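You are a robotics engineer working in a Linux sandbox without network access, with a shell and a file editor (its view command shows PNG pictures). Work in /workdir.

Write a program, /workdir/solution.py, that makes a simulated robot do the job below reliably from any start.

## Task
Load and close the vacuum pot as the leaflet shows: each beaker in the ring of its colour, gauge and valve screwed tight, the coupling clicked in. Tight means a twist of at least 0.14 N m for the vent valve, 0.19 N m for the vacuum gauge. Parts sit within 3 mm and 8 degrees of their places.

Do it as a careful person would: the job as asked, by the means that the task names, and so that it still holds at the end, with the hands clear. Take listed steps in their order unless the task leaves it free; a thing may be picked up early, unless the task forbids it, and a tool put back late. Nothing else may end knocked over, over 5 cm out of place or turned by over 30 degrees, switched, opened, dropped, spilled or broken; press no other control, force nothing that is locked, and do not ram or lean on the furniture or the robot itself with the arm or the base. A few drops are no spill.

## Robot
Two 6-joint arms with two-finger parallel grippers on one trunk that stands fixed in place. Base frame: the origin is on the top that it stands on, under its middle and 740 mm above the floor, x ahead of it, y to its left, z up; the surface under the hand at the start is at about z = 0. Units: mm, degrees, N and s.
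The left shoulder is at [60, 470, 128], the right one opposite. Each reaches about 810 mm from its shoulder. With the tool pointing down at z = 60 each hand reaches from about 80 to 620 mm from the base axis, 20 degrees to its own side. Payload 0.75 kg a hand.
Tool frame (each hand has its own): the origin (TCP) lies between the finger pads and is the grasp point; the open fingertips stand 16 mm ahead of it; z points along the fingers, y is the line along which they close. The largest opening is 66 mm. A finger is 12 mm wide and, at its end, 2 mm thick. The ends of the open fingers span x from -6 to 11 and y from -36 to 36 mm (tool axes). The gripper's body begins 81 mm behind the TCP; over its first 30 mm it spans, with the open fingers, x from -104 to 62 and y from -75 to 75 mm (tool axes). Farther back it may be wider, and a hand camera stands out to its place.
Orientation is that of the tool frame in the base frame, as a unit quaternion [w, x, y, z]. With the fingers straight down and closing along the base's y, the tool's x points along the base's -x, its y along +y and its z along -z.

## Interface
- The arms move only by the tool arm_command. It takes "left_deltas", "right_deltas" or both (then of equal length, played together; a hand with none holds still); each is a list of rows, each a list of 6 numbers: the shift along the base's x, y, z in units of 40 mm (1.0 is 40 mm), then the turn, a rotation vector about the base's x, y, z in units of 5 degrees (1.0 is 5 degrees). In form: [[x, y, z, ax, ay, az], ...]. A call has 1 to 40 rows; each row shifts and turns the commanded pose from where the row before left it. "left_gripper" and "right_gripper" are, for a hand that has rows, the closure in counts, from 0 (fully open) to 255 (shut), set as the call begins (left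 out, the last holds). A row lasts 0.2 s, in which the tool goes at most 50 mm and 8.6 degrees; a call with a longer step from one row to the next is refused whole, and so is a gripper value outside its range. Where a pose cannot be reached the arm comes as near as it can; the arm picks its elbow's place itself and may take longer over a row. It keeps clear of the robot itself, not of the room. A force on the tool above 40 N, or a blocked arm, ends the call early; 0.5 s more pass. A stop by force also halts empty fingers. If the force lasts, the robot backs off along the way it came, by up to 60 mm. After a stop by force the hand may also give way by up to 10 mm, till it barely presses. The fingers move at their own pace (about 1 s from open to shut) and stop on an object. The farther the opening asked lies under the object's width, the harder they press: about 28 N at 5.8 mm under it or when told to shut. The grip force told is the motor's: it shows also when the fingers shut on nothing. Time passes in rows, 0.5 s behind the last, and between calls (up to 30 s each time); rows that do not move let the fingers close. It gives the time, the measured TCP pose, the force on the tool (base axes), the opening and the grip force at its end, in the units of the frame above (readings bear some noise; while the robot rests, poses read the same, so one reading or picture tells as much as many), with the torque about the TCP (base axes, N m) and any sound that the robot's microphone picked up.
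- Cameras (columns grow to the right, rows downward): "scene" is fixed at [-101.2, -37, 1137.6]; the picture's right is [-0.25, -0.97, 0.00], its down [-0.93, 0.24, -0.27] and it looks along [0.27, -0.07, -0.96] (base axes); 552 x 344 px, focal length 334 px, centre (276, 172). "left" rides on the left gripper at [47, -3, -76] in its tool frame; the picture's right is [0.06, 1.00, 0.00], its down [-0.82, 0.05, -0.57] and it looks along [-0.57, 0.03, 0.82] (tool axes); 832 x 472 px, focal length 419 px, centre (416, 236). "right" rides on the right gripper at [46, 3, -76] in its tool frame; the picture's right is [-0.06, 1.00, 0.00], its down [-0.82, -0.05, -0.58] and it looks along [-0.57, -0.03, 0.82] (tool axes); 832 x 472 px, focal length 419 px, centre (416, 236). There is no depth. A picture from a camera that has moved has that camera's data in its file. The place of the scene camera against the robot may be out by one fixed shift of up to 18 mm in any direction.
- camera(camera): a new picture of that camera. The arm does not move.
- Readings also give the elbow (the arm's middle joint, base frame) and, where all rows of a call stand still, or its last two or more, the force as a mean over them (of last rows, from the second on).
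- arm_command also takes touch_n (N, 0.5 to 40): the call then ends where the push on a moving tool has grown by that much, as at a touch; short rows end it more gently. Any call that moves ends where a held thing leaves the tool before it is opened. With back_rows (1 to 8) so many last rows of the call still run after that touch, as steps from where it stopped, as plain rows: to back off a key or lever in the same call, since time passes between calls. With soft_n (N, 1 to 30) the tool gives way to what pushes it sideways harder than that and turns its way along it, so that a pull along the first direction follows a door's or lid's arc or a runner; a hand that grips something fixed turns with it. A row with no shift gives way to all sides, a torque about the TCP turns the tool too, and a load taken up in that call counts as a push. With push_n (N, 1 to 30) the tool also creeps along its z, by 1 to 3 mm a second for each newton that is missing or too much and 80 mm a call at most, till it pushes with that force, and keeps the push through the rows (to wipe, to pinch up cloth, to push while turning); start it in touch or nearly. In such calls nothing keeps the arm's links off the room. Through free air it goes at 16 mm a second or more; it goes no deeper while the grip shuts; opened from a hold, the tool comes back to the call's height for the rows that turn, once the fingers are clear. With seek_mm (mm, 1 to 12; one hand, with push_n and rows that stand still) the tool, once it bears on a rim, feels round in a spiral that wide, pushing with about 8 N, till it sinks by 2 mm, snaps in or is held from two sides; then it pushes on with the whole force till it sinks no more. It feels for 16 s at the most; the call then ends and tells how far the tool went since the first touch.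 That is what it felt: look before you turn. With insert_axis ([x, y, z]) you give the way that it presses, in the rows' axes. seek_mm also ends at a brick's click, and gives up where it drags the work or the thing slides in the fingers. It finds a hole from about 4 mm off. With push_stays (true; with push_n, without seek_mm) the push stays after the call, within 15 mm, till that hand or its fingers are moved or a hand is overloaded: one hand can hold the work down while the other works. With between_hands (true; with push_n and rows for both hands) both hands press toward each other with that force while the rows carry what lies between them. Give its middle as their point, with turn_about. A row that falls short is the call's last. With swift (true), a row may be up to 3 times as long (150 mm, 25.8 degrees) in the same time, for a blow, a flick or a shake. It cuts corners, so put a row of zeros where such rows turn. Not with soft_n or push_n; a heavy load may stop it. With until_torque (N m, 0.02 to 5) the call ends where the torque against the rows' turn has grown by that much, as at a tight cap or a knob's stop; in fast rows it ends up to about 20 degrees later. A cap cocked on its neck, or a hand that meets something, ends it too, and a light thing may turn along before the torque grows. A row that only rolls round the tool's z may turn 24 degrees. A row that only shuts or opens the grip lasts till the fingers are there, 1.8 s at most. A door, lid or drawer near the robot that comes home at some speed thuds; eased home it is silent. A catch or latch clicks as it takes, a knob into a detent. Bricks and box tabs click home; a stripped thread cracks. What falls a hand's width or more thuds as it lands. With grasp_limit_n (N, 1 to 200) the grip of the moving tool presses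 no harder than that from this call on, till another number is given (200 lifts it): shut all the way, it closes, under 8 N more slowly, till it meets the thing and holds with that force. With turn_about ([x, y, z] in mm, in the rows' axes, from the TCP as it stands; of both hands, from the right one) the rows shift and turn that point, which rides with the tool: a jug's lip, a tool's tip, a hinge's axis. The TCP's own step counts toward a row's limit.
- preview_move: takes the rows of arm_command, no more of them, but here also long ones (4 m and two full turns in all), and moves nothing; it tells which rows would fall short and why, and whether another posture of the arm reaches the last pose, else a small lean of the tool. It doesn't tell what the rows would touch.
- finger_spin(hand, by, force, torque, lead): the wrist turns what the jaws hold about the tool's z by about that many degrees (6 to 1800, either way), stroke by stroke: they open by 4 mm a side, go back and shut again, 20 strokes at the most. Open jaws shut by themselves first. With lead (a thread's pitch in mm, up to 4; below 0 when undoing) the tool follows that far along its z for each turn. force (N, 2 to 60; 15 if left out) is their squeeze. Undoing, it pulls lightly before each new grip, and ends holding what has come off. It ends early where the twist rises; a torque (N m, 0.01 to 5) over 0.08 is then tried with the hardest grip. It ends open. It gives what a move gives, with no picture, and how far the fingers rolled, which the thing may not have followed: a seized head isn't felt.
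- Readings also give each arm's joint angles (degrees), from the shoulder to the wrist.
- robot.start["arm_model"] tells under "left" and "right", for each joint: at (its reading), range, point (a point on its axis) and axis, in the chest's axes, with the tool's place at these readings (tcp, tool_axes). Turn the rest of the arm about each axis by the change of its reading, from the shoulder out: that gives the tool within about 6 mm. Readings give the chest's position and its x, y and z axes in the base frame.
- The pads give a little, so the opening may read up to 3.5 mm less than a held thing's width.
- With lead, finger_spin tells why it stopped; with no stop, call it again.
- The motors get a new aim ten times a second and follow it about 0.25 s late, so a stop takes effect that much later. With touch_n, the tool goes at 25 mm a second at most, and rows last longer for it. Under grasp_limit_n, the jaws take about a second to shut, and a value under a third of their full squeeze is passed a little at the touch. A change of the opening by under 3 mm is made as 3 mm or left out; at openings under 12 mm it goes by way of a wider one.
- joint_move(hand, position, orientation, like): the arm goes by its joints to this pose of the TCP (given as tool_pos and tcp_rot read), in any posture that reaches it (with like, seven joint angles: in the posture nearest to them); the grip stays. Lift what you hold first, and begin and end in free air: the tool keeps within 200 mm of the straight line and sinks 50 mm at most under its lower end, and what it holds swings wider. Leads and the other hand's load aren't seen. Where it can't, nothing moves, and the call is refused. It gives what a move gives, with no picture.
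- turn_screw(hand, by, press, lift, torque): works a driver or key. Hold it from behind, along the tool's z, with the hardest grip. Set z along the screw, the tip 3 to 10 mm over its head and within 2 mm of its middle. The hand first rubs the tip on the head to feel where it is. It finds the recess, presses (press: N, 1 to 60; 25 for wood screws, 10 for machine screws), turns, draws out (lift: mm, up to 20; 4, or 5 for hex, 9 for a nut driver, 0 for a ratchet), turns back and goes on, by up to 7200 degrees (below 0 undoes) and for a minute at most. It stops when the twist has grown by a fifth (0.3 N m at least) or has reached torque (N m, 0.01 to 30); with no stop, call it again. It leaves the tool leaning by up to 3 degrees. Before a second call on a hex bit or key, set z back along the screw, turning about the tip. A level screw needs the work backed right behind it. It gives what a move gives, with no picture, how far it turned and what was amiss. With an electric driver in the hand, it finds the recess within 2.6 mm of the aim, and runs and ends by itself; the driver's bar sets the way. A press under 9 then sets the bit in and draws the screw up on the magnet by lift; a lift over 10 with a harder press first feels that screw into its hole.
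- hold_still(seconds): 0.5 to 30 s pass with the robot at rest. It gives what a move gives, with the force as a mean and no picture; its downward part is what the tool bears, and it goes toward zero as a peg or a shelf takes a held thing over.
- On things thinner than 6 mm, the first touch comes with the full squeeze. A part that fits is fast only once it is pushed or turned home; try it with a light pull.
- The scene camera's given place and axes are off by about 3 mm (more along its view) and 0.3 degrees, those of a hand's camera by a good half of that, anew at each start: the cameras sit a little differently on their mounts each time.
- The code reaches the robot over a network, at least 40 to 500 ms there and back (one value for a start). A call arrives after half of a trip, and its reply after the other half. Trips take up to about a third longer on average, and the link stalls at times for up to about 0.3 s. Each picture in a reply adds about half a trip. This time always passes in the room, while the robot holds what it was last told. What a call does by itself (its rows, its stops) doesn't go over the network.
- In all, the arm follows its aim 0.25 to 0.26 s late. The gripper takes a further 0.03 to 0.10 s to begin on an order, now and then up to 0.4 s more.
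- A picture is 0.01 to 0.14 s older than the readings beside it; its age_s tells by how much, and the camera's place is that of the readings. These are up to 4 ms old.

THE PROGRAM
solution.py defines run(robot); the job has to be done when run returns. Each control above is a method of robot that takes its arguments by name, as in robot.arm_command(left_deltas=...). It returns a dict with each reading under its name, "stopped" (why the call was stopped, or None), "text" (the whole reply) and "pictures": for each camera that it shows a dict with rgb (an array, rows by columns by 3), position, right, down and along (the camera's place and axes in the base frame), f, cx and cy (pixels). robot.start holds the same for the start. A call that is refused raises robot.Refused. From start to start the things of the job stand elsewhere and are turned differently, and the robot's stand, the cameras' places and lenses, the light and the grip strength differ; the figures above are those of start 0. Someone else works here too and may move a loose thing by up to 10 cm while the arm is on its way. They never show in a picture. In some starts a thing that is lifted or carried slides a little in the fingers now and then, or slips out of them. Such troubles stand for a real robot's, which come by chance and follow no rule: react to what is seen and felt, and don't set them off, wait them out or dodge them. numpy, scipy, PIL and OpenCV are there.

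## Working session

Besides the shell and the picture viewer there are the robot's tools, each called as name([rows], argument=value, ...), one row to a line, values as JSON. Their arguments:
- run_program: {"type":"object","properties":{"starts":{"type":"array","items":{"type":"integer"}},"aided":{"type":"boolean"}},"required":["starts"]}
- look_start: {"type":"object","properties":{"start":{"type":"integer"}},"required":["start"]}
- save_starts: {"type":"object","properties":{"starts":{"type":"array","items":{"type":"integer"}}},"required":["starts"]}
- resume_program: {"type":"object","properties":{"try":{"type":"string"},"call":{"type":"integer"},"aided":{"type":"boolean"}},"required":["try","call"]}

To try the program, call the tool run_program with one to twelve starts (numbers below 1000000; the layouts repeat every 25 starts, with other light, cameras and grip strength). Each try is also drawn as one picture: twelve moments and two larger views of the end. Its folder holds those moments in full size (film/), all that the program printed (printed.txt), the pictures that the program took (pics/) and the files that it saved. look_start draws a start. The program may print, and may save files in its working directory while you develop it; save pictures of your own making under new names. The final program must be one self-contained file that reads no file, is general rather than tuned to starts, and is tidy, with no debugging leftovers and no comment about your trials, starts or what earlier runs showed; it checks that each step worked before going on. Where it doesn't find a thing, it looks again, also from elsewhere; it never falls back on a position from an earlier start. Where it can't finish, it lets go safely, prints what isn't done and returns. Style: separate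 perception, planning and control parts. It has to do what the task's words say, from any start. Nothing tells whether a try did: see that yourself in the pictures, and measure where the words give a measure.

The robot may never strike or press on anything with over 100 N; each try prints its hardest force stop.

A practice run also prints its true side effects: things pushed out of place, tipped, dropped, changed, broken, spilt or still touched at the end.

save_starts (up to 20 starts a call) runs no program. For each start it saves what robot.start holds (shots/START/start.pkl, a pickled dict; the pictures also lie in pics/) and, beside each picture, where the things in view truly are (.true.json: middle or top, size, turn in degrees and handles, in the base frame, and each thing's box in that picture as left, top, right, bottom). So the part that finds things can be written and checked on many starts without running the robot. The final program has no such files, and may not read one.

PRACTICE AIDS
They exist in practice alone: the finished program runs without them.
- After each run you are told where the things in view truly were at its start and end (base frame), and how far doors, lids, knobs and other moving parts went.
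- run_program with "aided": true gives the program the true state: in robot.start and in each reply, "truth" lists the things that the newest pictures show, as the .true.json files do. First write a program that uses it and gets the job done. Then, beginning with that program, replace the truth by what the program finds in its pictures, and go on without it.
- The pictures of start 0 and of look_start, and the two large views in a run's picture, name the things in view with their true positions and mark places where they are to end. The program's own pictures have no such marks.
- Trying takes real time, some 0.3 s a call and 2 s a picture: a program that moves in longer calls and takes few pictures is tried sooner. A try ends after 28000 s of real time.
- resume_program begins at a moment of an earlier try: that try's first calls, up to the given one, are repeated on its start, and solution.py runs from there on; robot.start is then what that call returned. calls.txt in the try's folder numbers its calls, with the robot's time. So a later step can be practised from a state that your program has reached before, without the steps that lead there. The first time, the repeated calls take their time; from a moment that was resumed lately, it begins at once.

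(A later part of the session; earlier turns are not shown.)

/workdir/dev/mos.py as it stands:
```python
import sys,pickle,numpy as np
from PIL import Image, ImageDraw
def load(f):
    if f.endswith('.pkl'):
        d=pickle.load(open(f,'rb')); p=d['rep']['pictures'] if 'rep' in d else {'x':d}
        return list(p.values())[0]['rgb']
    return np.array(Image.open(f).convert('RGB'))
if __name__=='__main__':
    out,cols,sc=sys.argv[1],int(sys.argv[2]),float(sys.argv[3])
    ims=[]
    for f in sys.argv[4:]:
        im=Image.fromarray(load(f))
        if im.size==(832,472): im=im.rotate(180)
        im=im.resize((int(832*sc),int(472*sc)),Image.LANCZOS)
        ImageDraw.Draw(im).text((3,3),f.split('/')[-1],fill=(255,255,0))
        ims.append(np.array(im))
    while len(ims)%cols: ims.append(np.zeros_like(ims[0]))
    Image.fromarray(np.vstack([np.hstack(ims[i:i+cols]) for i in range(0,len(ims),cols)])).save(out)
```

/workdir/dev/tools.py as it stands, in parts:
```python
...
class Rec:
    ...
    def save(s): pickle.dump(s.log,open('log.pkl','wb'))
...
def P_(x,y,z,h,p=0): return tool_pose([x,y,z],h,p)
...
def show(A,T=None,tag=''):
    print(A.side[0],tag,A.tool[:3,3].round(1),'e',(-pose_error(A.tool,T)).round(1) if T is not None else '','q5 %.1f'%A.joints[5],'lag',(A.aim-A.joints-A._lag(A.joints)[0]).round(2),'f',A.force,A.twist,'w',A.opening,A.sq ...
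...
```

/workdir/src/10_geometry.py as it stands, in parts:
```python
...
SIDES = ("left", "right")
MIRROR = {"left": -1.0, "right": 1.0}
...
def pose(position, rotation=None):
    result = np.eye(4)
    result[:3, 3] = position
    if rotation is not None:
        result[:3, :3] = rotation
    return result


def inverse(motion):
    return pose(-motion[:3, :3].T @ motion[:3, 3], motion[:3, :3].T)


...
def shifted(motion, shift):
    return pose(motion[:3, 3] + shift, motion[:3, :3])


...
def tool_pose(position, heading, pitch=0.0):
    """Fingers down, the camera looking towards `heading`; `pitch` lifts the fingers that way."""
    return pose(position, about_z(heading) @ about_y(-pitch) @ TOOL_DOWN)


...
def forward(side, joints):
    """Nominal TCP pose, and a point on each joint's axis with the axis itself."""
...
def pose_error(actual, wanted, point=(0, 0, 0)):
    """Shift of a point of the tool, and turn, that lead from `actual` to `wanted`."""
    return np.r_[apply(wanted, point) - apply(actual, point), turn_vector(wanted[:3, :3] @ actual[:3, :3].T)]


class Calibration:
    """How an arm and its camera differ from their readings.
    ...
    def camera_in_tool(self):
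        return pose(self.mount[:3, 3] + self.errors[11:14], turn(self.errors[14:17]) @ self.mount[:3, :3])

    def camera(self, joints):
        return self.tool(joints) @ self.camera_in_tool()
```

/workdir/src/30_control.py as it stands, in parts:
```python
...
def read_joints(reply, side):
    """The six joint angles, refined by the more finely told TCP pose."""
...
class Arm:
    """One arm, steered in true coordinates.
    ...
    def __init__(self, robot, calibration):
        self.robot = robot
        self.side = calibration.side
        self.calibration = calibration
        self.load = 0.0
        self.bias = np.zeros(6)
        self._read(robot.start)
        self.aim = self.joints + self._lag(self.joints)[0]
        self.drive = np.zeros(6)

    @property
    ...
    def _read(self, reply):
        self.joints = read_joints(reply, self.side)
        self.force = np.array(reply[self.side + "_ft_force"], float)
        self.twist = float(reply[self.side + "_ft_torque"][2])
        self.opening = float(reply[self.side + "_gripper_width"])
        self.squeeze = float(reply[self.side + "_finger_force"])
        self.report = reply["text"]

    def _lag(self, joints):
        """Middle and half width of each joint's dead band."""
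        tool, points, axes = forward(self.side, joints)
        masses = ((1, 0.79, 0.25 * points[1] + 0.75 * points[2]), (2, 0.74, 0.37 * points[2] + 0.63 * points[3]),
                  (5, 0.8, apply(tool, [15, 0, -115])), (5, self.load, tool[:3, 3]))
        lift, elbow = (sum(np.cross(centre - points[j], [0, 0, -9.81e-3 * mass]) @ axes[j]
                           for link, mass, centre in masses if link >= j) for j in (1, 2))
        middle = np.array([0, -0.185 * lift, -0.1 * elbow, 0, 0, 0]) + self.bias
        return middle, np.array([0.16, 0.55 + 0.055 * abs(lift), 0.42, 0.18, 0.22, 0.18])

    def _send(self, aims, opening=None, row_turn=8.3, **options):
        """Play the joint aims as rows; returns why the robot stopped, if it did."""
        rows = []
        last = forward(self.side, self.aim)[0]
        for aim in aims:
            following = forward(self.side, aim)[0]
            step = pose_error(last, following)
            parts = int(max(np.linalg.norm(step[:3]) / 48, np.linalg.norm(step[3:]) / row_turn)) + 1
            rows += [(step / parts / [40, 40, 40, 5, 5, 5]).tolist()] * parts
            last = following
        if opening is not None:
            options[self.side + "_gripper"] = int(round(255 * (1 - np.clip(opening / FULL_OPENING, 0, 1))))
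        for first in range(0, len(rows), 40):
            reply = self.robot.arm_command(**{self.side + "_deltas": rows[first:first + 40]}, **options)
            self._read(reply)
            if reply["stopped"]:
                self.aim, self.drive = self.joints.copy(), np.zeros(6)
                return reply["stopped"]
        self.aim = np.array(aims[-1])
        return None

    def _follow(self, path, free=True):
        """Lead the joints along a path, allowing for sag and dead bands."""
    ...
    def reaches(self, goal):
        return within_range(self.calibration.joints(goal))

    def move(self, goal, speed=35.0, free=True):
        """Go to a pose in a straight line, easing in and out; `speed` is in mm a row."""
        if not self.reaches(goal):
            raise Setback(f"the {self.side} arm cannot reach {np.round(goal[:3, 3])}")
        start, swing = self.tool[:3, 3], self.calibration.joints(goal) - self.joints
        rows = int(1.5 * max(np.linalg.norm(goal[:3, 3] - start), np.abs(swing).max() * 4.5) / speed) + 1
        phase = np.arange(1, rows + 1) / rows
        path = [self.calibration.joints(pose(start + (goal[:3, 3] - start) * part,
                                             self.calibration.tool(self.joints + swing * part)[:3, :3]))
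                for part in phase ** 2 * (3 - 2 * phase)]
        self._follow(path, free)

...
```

```bash
cd /workdir; df -h . | tail -1; du -sh runs; python3 - <<'E'
import re
s=open('src/30_control.py').read()
s=s.replace("""        self._read(robot.start)
        self.aim = self.joints + self._lag(self.joints)[0]
        self.drive = np.zeros(6)
""","""        self._read(robot.start)
        self._take_aim()
""")
s=s.replace('''    def _lag(self, joints):''','''    def _take_aim(self):
        """Give the arm a known aim at the place where it stands."""
        self.aim, self.drive = self.joints + self._lag(self.joints)[0], np.zeros(6)
        tool = forward(self.side, self.aim)[0]
        x, y, z, w = Rotation.from_matrix(tool[:3, :3]).as_quat()
        self._read(self.robot.joint_move(hand=self.side, position=tool[:3, 3].tolist(), orientation=[w, x, y, z]))

    def _lag(self, joints):''')
s=s.replace("""                return reply["stopped"]
""","""                return reply["stopped"]
            if "out of reach" in self.report:
                self._take_aim()
                return "out of reach"
""")
s=s.replace('''    def move(self, goal''','''    def is_free(self, goal):
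        """Whether the arm can get to a pose without meeting the robot itself."""
        if not self.reaches(goal):
            return False
        joints = self.calibration.joints(goal)
        middle, half = self._lag(joints)
        step = pose_error(forward(self.side, self.aim)[0], forward(self.side, joints + middle + half * np.sign(joints - self.joints))[0])
        reply = self.robot.preview_move(**{self.side + "_deltas": [(step / [40, 40, 40, 5, 5, 5]).tolist()]})
        return "fall short" not in reply["text"]

    def move(self, goal''')
open('src/30_control.py','w').write(s)
E
cat > dev/e20.py <<'E'
VIEWS=[((150,-280,10),-90,0,300),((170,-280,10),-40,15,280),((150,-260,10),0,-10,330),((150,-240,10),60,-20,330),((190,-20,40),70,-10,290),((190,-20,40),120,-5,260),((120,-240,10),135,0,300),((120,-260,10),190,-10,320)]
def cam_pose(p): 
    u,_,v=np.linalg.svd(np.array([p['right'],p['down'],p['along']]).T); return pose(p['position'],u@v)
def view_pose(cal,target,h,p,d):
    T=tool_pose([0,0,0],h,p); C=T@cal.camera_in_tool(); return shifted(T,np.array(target)-C[:3,3]-d*C[:3,2])
def run(robot):
    robot=Rec(robot)
    try:
        robot.camera(camera='scene')
        for side in SIDES:
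            mount=inverse(forward(side,read_joints(robot.start,side))[0])@cam_pose(robot.start['pictures'][side])
            A=Arm(robot,Calibration(side,mount)); m=MIRROR[side]; home=A.tool
            for t,h,p,d in VIEWS:
                T=view_pose(A.calibration,(t[0],t[1]*m,t[2]),h*m,p,d)
                try: A.move(T,45)
                except Setback as e: print(e)
                A._send([A.aim]); show(A,T); robot.camera(camera=side)
            A.move(P_(230,-330*m,250,30*m),45); show(A)
        robot.camera(camera='scene')
    finally: robot.save()
E
cat src/10_geometry.py src/30_control.py dev/tools.py dev/e20.py > solution.py
```

```text
/dev/vda        252G  2.2G   80G   3% /
656M	runs
```

run_program(starts=[0], aided=true)

```text
start 0: the program ran to its end; ended at 88 s after 54 calls; force stops 0; side effects: none; picture: runs/030_start0/film.png
truly, at the start (base frame, mm): vacuum pot middle [191.0, -17.0, 37.0], turned -93.0 degrees; beaker carrier middle [80.0, 186.0, 37.0], turned -91.0 degrees; red resin beaker middle [236.0, -311.0, 34.0], turned -90.0 degrees; red resin beaker middle [236.0, -239.0, 34.0], turned -90.0 degrees; grey resin beaker middle [164.0, -239.0, 34.0], turned -90.0 degrees; white resin beaker middle [164.0, -311.0, 34.0], turned -90.0 degrees; sealing ring middle [200.0, -275.0, 14.0], turned -90.0 degrees; acrylic lid middle [220.0, 302.0, 30.0], turned -91.0 degrees; vacuum gauge middle [35.0, -265.0, 36.0], turned -90.0 degrees; vent valve middle [35.0, -190.0, 36.0], turned -90.0 degrees; hose coupling middle [35.0, -340.0, 37.0], turned -90.0 degrees; beaker board middle [150.0, -275.0, 13.0], turned -90.0 degrees; vacuum pot leaflet middle [445.0, -35.0, 133.0], turned -93.0 degrees; vacuum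 lid board middle [159.0, 253.0, 4.0], turned -91.0 degrees
truly, at the end (base frame, mm): vacuum pot middle [191.0, -17.0, 37.0], turned -93.0 degrees; beaker carrier middle [80.0, 186.0, 37.0], turned -91.0 degrees; red resin beaker middle [236.0, -311.0, 34.0], turned -90.0 degrees; red resin beaker middle [236.0, -239.0, 34.0], turned -90.0 degrees; grey resin beaker middle [164.0, -239.0, 34.0], turned -90.0 degrees; white resin beaker middle [164.0, -311.0, 34.0], turned -90.0 degrees; sealing ring middle [200.0, -275.0, 14.0], turned -90.0 degrees; acrylic lid middle [220.0, 302.0, 30.0], turned -91.0 degrees; vacuum gauge middle [35.0, -265.0, 36.0], turned -90.0 degrees; vent valve middle [35.0, -190.0, 36.0], turned -90.0 degrees; hose coupling middle [35.0, -340.0, 37.0], turned -90.0 degrees; beaker board middle [150.0, -275.0, 13.0], turned -90.0 degrees; vacuum lid board middle [159.0, 253.0, 4.0], turned -91.0 degrees; vacuum pot leaflet middle [445.0, -35.0, 133.0], turned -93.0 degrees
 8.1 
l  [ 60.  178.5 128.3] e [-0.   0.8 -0.2  0.3  0.2  0.1] q5 139.6 lag [ 0.3   0.76  0.4  -0.42  0.2  -0.06] f [-0.2 -1.1  5.7] 0.09 w 66.0 0.1 12.0 
l  [ 42.8 251.  224.5] e [-0.2  0.4 -1.6  0.2  0.1  0. ] q5 85.4 lag [-0.11 -0.74  0.2   0.09  0.31 -0.16] f [ 0.4 -7.   1.8] 0.08 w 66.0 0.1 16.0 
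l  [108.5 293.5 240.9] e [ 0.5 -0.6 -0.5  0.2 -0.1 -0.1] q5 11.4 lag [-0.25  0.47 -0.35 -0.01  0.23 -0.17] f [-3.   5.9 -5.6] 0.01 w 66.0 0.1 20.6 
l  [151.3 101.  221.7] e [-0.4 -0.9  1.8 -0.5 -0.2 -0.1] q5 5.6 lag [ 0.06  1.02 -0.29 -0.14 -0.05 -0.18] f [-2.9 10.8 -4.1] 0.0 w 66.0 0.0 24.1 
l  [230.2 101.3 185.7] e [ 1.  -0.5  0.3 -0.  -0.1 -0.1] q5 -52.7 lag [-0.09  0.79  0.6  -0.1  -0.25  0.03] f [-0.2 -2.2  5.7] 0.04 w 66.0 0.0 28.4 
l  [203.  334.6 179.9] e [ 0.1 -0.1  0.2  0.2  0.2  0.1] q5 -91.5 lag [-0.15 -0.75  0.52  0.16 -0.   -0.29] f [ 7.3 -6.8  4. ] 0.04 w 66.0 0.0 32.1 
l  [222.5 251.3 217. ] e [-0.3  0.2 -0.1  0.  -0.2 -0.1] q5 -130.2 lag [ 0.02  0.79 -0.51 -0.02 -0.14 -0.29] f [-3.9  7.9 -4.7] 0.07 w 66.0 0.1 36.4 
l  [230.1 330.  249.8] e  q5 9.1 lag [-0.05 -0.69 -0.39  0.08  0.19  0.55] f [ 0.2 -1.5 -5.8] -0.02 w 66.0 0.0 44.0 
r  [ 157.  -154.1  179.6] e [-0.2  0.3  0.8  0.1  0.   0.1] q5 162.8 lag [ 0.15  0.85 -0.34 -0.08 -0.24  0.26] f [-2.2 -9.1 -2.8] 0.09 w 66.0 0.0 51.3 
r  [  58.8 -178.5  127.9] e [-0.8  0.3  0.2  0.1 -0.1  0.3] q5 139.8 lag [-0.06  0.77  0.44 -0.07 -0.21 -0.14] f [-0.5  1.5  5.4] -0.06 w 66.0 0.0 55.3 
r  [  42.6 -252.4  224.3] e [-0.3 -0.6 -0.9 -0.4 -0.   0.1] q5 85.5 lag [-0.28 -0.76  0.34  0.23  0.07 -0.27] f [-1.   8.8  3.1] -0.1 w 66.0 0.0 59.2 
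r  [ 110.1 -294.   240.2] e [ 1.3  0.9 -0.3 -0.3 -0.   0.1] q5 10.9 lag [-0.07  0.35 -0.23  0.01  0.14  0.05] f [-2.8 -7.2 -5.7] -0.01 w 66.0 0.1 63.8 
r  [ 152.2 -100.7  220.2] e [-0.5  1.6  1.2  0.  -0.1 -0.1] q5 5.7 lag [-0.    0.64  0.13 -0.13 -0.5  -0.43] f [ -2.6 -11.5  -3.8] -0.03 w 66.0 0.1 67.4 
r  [ 230.  -101.8  185. ] e [-0.1 -0.6  0.5 -0.1 -0.2  0.1] q5 -52.6 lag [-0.25  0.94  0.36  0.04 -0.3  -0.15] f [-1.2  1.   4.3] -0.08 w 66.0 0.1 71.7 
r  [ 202.3 -333.   177.3] e [-1.4  0.9 -1.5  0.   0.1 -0. ] q5 -91.2 lag [-0.53 -0.63  0.16  0.07  0.43 -0.54] f [6.5 7.4 1.8] -0.02 w 66.0 0.1 75.5 
r  [ 223.  -248.6  216.9] e [ 0.4  1.3  0.7  0.  -0.1 -0. ] q5 -129.9 lag [-0.01  0.55 -0.17 -0.05 -0.23 -0.4 ] f [-4.5 -7.1 -4.5] -0.03 w 66.0 0.0 79.7 
r  [ 229.2 -329.5  250.7] e  q5 9.4 lag [-0.2  -0.65 -0.28 -0.05  0.    0.25] f [ 0.9  1.7 -5.1] 0.04 w 66.0 0.1 87.3
```

```bash
cd /workdir; P=runs/030_start0/pics; python3 dev/mos.py pics/v.png 4 0.55 $(ls $P/*_left.png | tail -8) $(ls $P/*_right.png | tail -8)
```

```text
(no output)
```

View /workdir/pics/v.png

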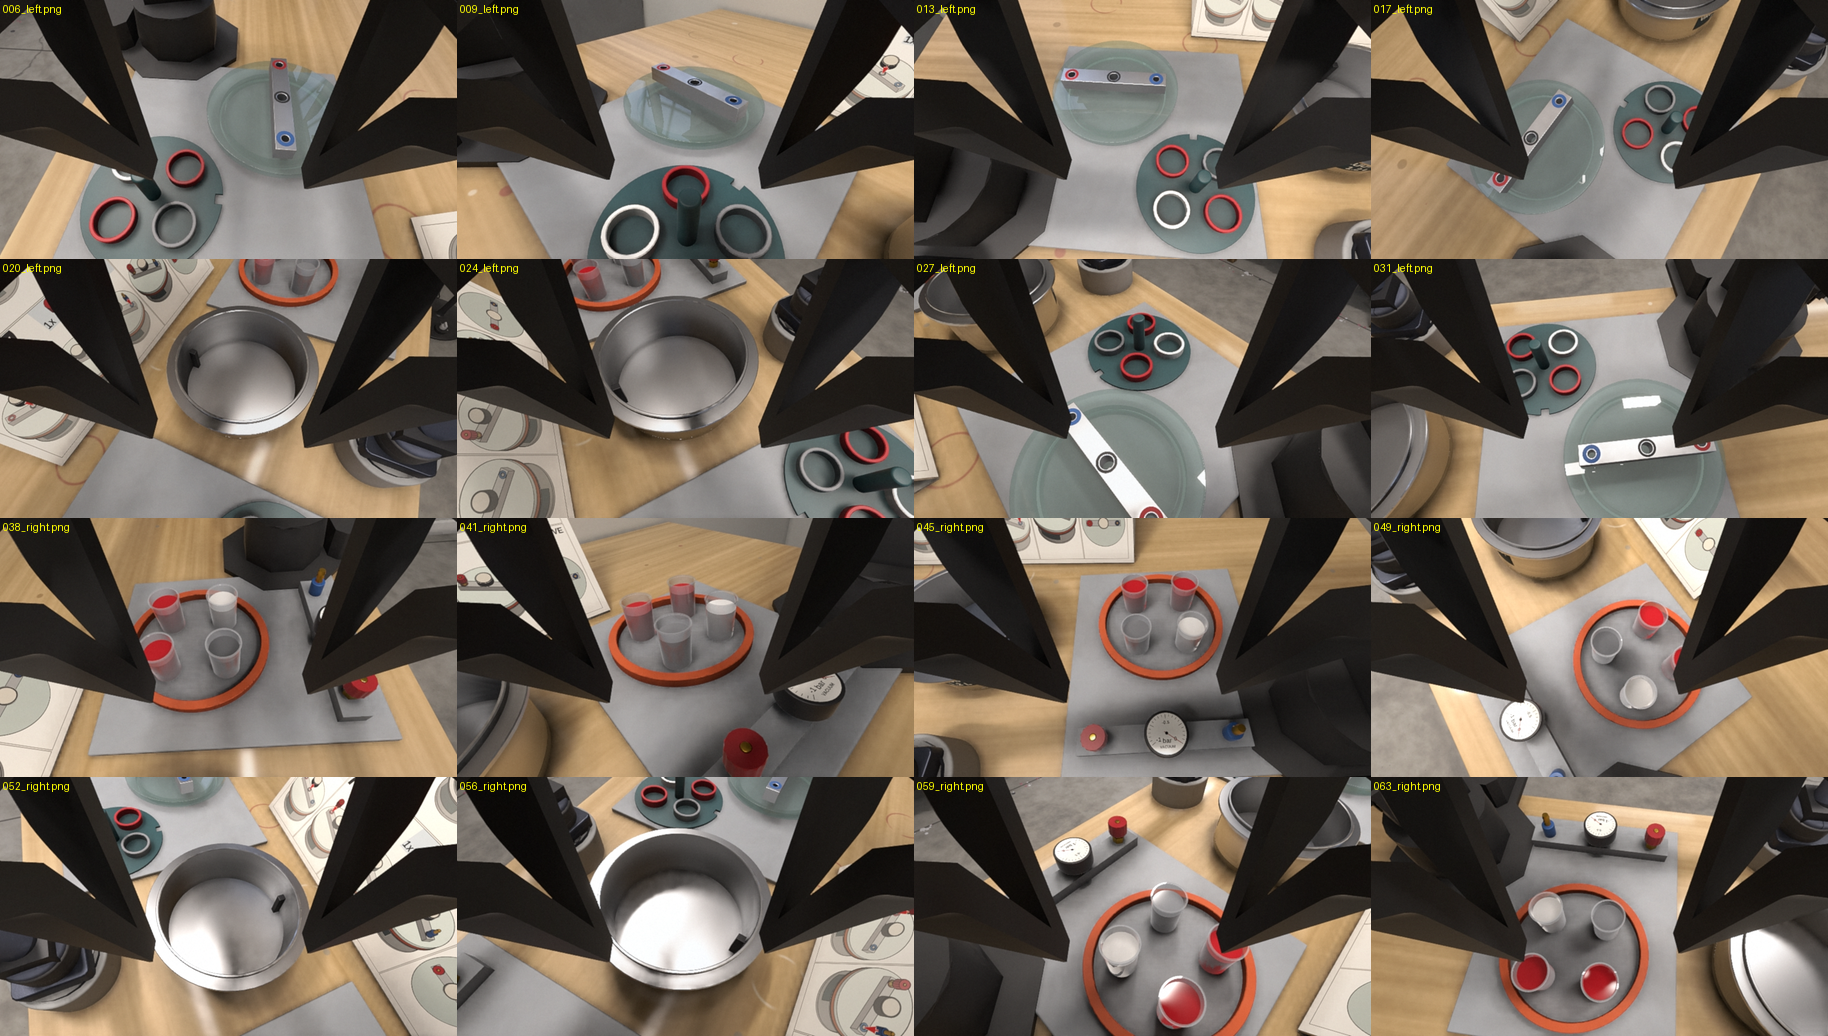

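run_program(starts=[101,102,103,104,105,106,107,108,109,110,111,112], aided=true)

```text
start 101: the program ran to its end; ended at 78 s after 54 calls; force stops 0; side effects: none; picture: runs/031_start101/film.png
truly, at the start (base frame, mm): vacuum pot middle [185.0, -24.0, 37.0], turned -87.0 degrees; beaker carrier middle [80.0, 187.0, 37.0], turned -90.0 degrees; red resin beaker middle [236.0, -311.0, 34.0], turned -90.0 degrees; red resin beaker middle [236.0, -239.0, 34.0], turned -90.0 degrees; grey resin beaker middle [164.0, -239.0, 34.0], turned -90.0 degrees; white resin beaker middle [164.0, -311.0, 34.0], turned -90.0 degrees; sealing ring middle [200.0, -275.0, 14.0], turned -90.0 degrees; acrylic lid middle [219.0, 304.0, 30.0], turned -90.0 degrees; vacuum gauge middle [35.0, -265.0, 36.0], turned -90.0 degrees; vent valve middle [35.0, -190.0, 36.0], turned -90.0 degrees; hose coupling middle [35.0, -340.0, 37.0], turned -90.0 degrees; beaker board middle [150.0, -275.0, 13.0], turned -90.0 degrees; vacuum lid board middle [158.0, 255.0, 4.0], turned -90.0 degrees; vacuum pot leaflet middle [443.0, -22.0, 133.0], turned -88.0 degrees
truly, at the end (base frame, mm): vacuum pot middle [185.0, -24.0, 37.0], turned -87.0 degrees; beaker carrier middle [80.0, 187.0, 37.0], turned -90.0 degrees; red resin beaker middle [236.0, -311.0, 34.0], turned -90.0 degrees; red resin beaker middle [236.0, -239.0, 34.0], turned -90.0 degrees; grey resin beaker middle [164.0, -239.0, 34.0], turned -90.0 degrees; white resin beaker middle [164.0, -311.0, 34.0], turned -90.0 degrees; sealing ring middle [200.0, -275.0, 14.0], turned -90.0 degrees; acrylic lid middle [219.0, 304.0, 30.0], turned -90.0 degrees; vacuum gauge middle [35.0, -265.0,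 36.0], turned -90.0 degrees; vent valve middle [35.0, -190.0, 36.0], turned -90.0 degrees; hose coupling middle [35.0, -340.0, 37.0], turned -90.0 degrees; beaker board middle [150.0, -275.0, 13.0], turned -90.0 degrees; vacuum lid board middle [158.0, 255.0, 4.0], turned -90.0 degrees; vacuum pot leaflet middle [443.0, -22.0, 133.0], turned -88.0 degrees
.4 
l  [ 58.3 177.5 128.2] e [-0.6 -1.1  0.6 -0.3  0.2  0.2] q5 140.0 lag [ 0.22  0.79  0.57 -0.39 -0.08 -0.23] f [ 0.5 -1.8  4.7] 0.04 w 66.0 0.2 10.8 
l  [ 41.5 252.  224.8] e [-0.7 -0.  -0.5  0.2 -0.1  0.2] q5 86.0 lag [-0.42 -0.74  0.4   0.25  0.21 -0.61] f [  0.1 -10.1   4.2] 0.09 w 66.0 0.1 14.2 
l  [108.3 296.  239.8] e [-0.4  0.5 -1.   0.3  0.1  0.1] q5 11.3 lag [-0.22  0.59 -0.57 -0.2   0.18 -0.38] f [-3.4  7.8 -6.4] 0.07 w 66.0 0.0 18.2 
l  [152.3 102.3 220.3] e [-0.5 -0.8  1.2 -0.3 -0.2 -0.1] q5 5.4 lag [-0.    0.93 -0.26 -0.06 -0.14 -0.2 ] f [-3.1 13.4 -5.9] 0.0 w 66.0 0.1 21.2 
l  [230.5 101.5 185.4] e [-0.2  0.   0.8  0.  -0.4 -0.1] q5 -52.5 lag [-0.35  0.98  0.39  0.15 -0.19 -0.33] f [ 0.1 -1.   4. ] 0.1 w 66.0 0.1 24.9 
l  [203.4 333.9 178. ] e [-1.  -0.2 -0.8  0.2  0.1  0.1] q5 -91.3 lag [-0.49 -0.68  0.31  0.26  0.19 -0.6 ] f [ 6.  -8.3  3.1] -0.01 w 66.0 0.0 28.1 
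l  [223.  248.6 215.6] e [-0.3 -0.9 -0.6 -0.  -0.3 -0.2] q5 -130.0 lag [-0.16  0.67 -0.52  0.07  0.09 -0.38] f [-3.4  6.7 -4. ] 0.03 w 66.0 0.0 31.7 
l  [229.2 330.  249.5] e  q5 9.4 lag [-0.15 -0.56 -0.54  0.02  0.25  0.27] f [ 0.7  0.2 -7. ] -0.03 w 66.0 0.0 38.9 
r  [ 156.  -153.3  178.1] e [-1.5  0.9 -0.6  0.2  0.2 -0.1] q5 163.0 lag [ 0.    0.77 -0.48  0.03  0.01 -0.02] f [ -2.9 -11.   -4.2] 0.01 w 66.0 0.0 46.0 
r  [  60.1 -178.1  128.2] e [ 0.5  0.3  0.7  0.3  0.1 -0. ] q5 139.7 lag [ 0.3   0.94  0.39 -0.23  0.04 -0.05] f [-0.1  1.8  5.8] -0.14 w 66.0 0.0 49.4 
r  [  43.1 -250.7  224.7] e [ 0.4  0.7 -0.5  0.1 -0.2  0.1] q5 85.4 lag [-0.22 -0.72  0.39  0.36  0.42 -0.1 ] f [-1.2  9.8  4.1] -0.05 w 66.0 0.1 52.8 
r  [ 109.  -294.9  239.5] e [ 0.6 -0.  -1.  -0.2 -0.2  0. ] q5 11.3 lag [-0.25  0.6  -0.52  0.07  0.35 -0.25] f [-3.1 -7.2 -7.2] -0.04 w 66.0 0.1 56.9 
r  [ 152.2 -102.5  219.1] e [-0.1 -0.1  0.2  0.2 -0.1  0.1] q5 5.4 lag [ 0.1   1.01 -0.55 -0.11  0.06 -0.11] f [ -3.6 -13.6  -5.6] -0.04 w 66.0 0.0 59.9 
r  [ 231.1 -100.7  184.1] e [ 1.1  0.9 -0.3  0.1 -0.3  0.1] q5 -52.6 lag [-0.2   0.78  0.5   0.11 -0.03 -0.16] f [0.5 3.2 5.8] -0.07 w 66.0 0.1 63.6 
r  [ 204.8 -334.2  178.5] e [ 1.1  0.1 -0.2 -0.1  0.2  0.1] q5 -92.1 lag [ 0.16 -0.89  0.56  0.07  0.17  0.28] f [5.3 8.3 2.8] 0.0 w 66.0 0.0 66.8 
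r  [ 223.2 -250.3  215.5] e [ 0.3 -0.1 -0.6 -0.1 -0.1 -0.1] q5 -130.0 lag [ 0.11  0.63 -0.45 -0.03 -0.18 -0.37] f [-3.4 -8.5 -4.9] -0.05 w 66.0 0.0 70.4 
r  [ 230.3 -329.7  249.3] e  q5 9.3 lag [-0.07 -0.8  -0.39  0.08  0.22  0.33] f [-0.4  0.6 -8.2] 0.03 w 66.0 0.0 77.6

start 102: the program ran to its end; ended at 78 s after 54 calls; force stops 0; side effects: none; picture: runs/031_start102/film.png
truly, at the start (base frame, mm): vacuum pot middle [183.0, -24.0, 37.0], turned -90.0 degrees; beaker carrier middle [68.0, 172.0, 37.0], turned -90.0 degrees; red resin beaker middle [233.0, -311.0, 34.0], turned -90.0 degrees; red resin beaker middle [234.0, -239.0, 34.0], turned -90.0 degrees; grey resin beaker middle [162.0, -239.0, 34.0], turned -90.0 degrees; white resin beaker middle [161.0, -311.0, 34.0], turned -90.0 degrees; sealing ring middle [198.0, -275.0, 14.0], turned -90.0 degrees; acrylic lid middle [205.0, 291.0, 30.0], turned -90.0 degrees; vacuum gauge middle [33.0, -264.0, 36.0], turned -90.0 degrees; vent valve middle [33.0, -189.0, 36.0], turned -90.0 degrees; hose coupling middle [32.0, -339.0, 37.0], turned -90.0 degrees; beaker board middle [148.0, -274.0, 13.0], turned -90.0 degrees; vacuum lid board middle [145.0, 240.0, 4.0], turned -90.0 degrees; vacuum pot leaflet middle [436.0, -41.0, 133.0], turned -92.0 degrees
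truly, at the end (base frame, mm): vacuum pot middle [183.0, -24.0, 37.0], turned -90.0 degrees; beaker carrier middle [68.0, 172.0, 37.0], turned -90.0 degrees; red resin beaker middle [233.0, -311.0, 34.0], turned -90.0 degrees; red resin beaker middle [234.0, -239.0, 34.0], turned -90.0 degrees; grey resin beaker middle [162.0, -239.0, 34.0], turned -90.0 degrees; white resin beaker middle [161.0, -311.0, 34.0], turned -90.0 degrees; sealing ring middle [198.0, -275.0, 14.0], turned -90.0 degrees; acrylic lid middle [205.0, 291.0, 30.0], turned -90.0 degrees; vacuum gauge middle [33.0, -264.0, 36.0], turned -90.0 degrees; vent valve middle [33.0, -189.0, 36.0], turned -90.0 degrees; hose coupling middle [32.0, -339.0, 37.0], turned -90.0 degrees; beaker board middle [148.0, -274.0, 13.0], turned -90.0 degrees; vacuum lid board middle [145.0, 240.0, 4.0], turned -90.0 degrees; vacuum pot leaflet middle [436.0, -41.0, 133.0], turned -92.0 degrees
01 w 66.1 0.0 7.5 
l  [ 59.6 179.8 127.5] e [ 0.1  0.7 -0.2 -0.1  0.  -0.2] q5 139.7 lag [ 0.14  0.94  0.2  -0.14  0.04 -0.  ] f [-0.3  1.1  2.9] 0.04 w 66.1 0.0 11.1 
l  [ 42.9 251.3 223.7] e [-0.1 -0.7 -1.4  0.5 -0.1 -0.1] q5 85.4 lag [-0.29 -1.05  0.49  0.27  0.11 -0.22] f [-0.6 -9.9  2.9] 0.1 w 66.1 0.0 14.6 
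l  [109.  294.6 239.9] e [-0.  -0.3 -0.5  0.1 -0.1  0.2] q5 11.4 lag [-0.25  0.62 -0.45 -0.13  0.3  -0.49] f [-2.8  5.3 -5.6] 0.03 w 66.1 0.0 18.7 
l  [153.  102.3 218.8] e [ 0.   0.  -0.1  0.  -0.  -0.1] q5 5.3 lag [ 0.15  0.85 -0.41 -0.15 -0.2  -0.06] f [-2.2 13.5 -5.1] 0.0 w 66.1 0.0 21.7 
l  [230.4 101.6 184.1] e [ 0.2  0.7 -0.3  0.   0.1  0. ] q5 -52.6 lag [-0.09  0.93  0.3  -0.21 -0.2  -0.14] f [-3.   4.1  0.8] 0.02 w 66.1 0.1 25.4 
l  [203.5 333.7 178.7] e [-0.2  0.1  0.   0.1  0.1  0.1] q5 -91.4 lag [-0.21 -0.66  0.45  0.2   0.08 -0.31] f [ 7.4 -7.8  2.4] 0.0 w 66.1 0.0 28.7 
l  [223.3 250.4 216.6] e [ 0.8  0.7  0.6  0.  -0.3 -0.1] q5 -130.2 lag [ 0.22  0.81 -0.43  0.04 -0.18 -0.06] f [-3.9  8.  -5. ] 0.02 w 66.1 0.0 32.3 
l  [230.  330.1 249.7] e  q5 9.3 lag [ 0.07 -0.72 -0.39 -0.06  0.13  0.33] f [ 1.1 -2.3 -6.2] -0.04 w 66.1 0.1 39.6 
r  [ 157.4 -154.2  178.7] e [-0.1 -0.6  0.  -0.1 -0.1 -0.1] q5 163.0 lag [ 0.07  0.86 -0.48 -0.03 -0.27 -0.  ] f [ -1.6 -10.2  -3.3] 0.01 w 66.1 0.1 46.3 
r  [  59.3 -177.1  128.4] e [0.1 0.9 1.  0.1 0.4 0.2] q5 139.4 lag [ 0.38  0.83  0.61 -0.46 -0.29  0.33] f [1. 1. 5.] -0.13 w 66.1 0.2 49.8 
r  [  41.8 -251.4  225. ] e [-0.3 -0.  -0.2 -0.1 -0.2  0.1] q5 85.8 lag [-0.41 -0.7   0.42  0.38  0.2  -0.36] f [-0.3  9.5  4.7] -0.07 w 66.1 0.0 53.2 
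r  [ 108.2 -294.9  240. ] e [ 0.1  0.5 -0.7  0.   0.  -0.2] q5 11.4 lag [-0.13  0.61 -0.46 -0.24  0.39 -0.33] f [-4.2 -6.7 -6.3] -0.07 w 66.1 0.0 57.3 
r  [ 151.2 -101.9  218.5] e [-1.   1.1 -0.5  0.2 -0.1  0.1] q5 5.6 lag [-0.05  0.82 -0.4  -0.12  0.02 -0.32] f [ -2.5 -13.1  -5.9] -0.03 w 66.1 0.0 60.4 
r  [ 230.4 -101.6  184. ] e [ 0.2  0.5 -0.4 -0.  -0.1 -0. ] q5 -52.5 lag [-0.22  0.79  0.46 -0.06 -0.17 -0.3 ] f [0.1 2.4 5.3] -0.09 w 66.1 0.0 64.0 
r  [ 203.  -335.4  179.1] e [-1.1 -0.6  0.5 -0.1  0.1  0.3] q5 -92.0 lag [-0.28 -0.5   0.4   0.22 -0.07 -0.01] f [6.  8.  2.8] -0.02 w 66.1 0.1 67.3 
r  [ 222.7 -250.3  215.2] e [-0.8 -0.1 -0.9 -0.2 -0.1  0.1] q5 -130.1 lag [-0.11  0.71 -0.57  0.   -0.21 -0.37] f [-4.3 -6.8 -5. ] -0.06 w 66.1 0.0 70.9 
r  [ 229.8 -329.1  250. ] e  q5 9.3 lag [-0.27 -0.82 -0.27  0.09  0.07  0.34] f [ 2.   2.7 -6.3] 0.03 w 66.1 0.0 78.2

start 103: the program ran to its end; ended at 76 s after 54 calls; force stops 0; side effects: none; picture: runs/031_start103/film.png
truly, at the start (base frame, mm): vacuum pot middle [219.0, -10.0, 37.0], turned -88.0 degrees; beaker carrier middle [67.0, 190.0, 37.0], turned -90.0 degrees; red resin beaker middle [236.0, -311.0, 34.0], turned -90.0 degrees; red resin beaker middle [236.0, -239.0, 34.0], turned -90.0 degrees; grey resin beaker middle [164.0, -239.0, 34.0], turned -90.0 degrees; white resin beaker middle [164.0, -311.0, 34.0], turned -90.0 degrees; sealing ring middle [200.0, -275.0, 14.0], turned -90.0 degrees; acrylic lid middle [206.0, 308.0, 30.0], turned -90.0 degrees; vacuum gauge middle [35.0, -265.0, 36.0], turned -90.0 degrees; vent valve middle [35.0, -190.0, 36.0], turned -90.0 degrees; beaker board middle [150.0, -275.0, 13.0], turned -90.0 degrees; vacuum lid board middle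 [145.0, 258.0, 4.0], turned -90.0 degrees
truly, at the end (base frame, mm): vacuum pot middle [219.0, -10.0, 37.0], turned -88.0 degrees; beaker carrier middle [67.0, 190.0, 37.0], turned -90.0 degrees; red resin beaker middle [236.0, -311.0, 34.0], turned -90.0 degrees; red resin beaker middle [236.0, -239.0, 34.0], turned -90.0 degrees; grey resin beaker middle [164.0, -239.0, 34.0], turned -90.0 degrees; white resin beaker middle [164.0, -311.0, 34.0], turned -90.0 degrees; sealing ring middle [200.0, -275.0, 14.0], turned -90.0 degrees; acrylic lid middle [206.0, 308.0, 30.0], turned -90.0 degrees; vacuum gauge middle [35.0, -265.0, 36.0], turned -90.0 degrees; vent valve middle [35.0, -190.0, 36.0], turned -90.0 degrees; beaker board middle [150.0, -275.0, 13.0], turned -90.0 degrees; vacuum lid board middle [145.0, 258.0, 4.0], turned -90.0 degrees; vacuum pot leaflet middle [432.0, 13.0, 133.0], turned -91.0 degrees
0 7.3 
l  [ 58.2 178.2 129.1] e [-0.2 -0.3  1.7 -0.1 -0.1 -0.2] q5 140.0 lag [ 0.05  0.88  0.6  -0.07 -0.34 -0.13] f [ 0.6 -1.2  5.8] 0.12 w 65.9 0.1 10.7 
l  [ 42.1 252.5 224.6] e [ 0.3  0.2 -0.7  0.1 -0.2  0.2] q5 86.0 lag [-0.3  -0.64  0.29  0.43  0.32 -0.49] f [ 0.2 -8.   1.8] 0.1 w 65.9 0.0 14.0 
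l  [109.7 295.6 240.9] e [ 0.9 -0.4  0.1  0.2 -0.   0.2] q5 11.1 lag [-0.02  0.5  -0.28 -0.1   0.14 -0.22] f [-3.7  7.3 -6.9] 0.02 w 65.9 0.0 18.0 
l  [152.1 103.3 219.1] e [-0.7 -0.2 -0.1  0.  -0.2 -0.3] q5 5.3 lag [-0.08  0.88 -0.43  0.06 -0.2  -0.07] f [-2.7 10.5 -3.5] 0.01 w 65.9 0.1 20.9 
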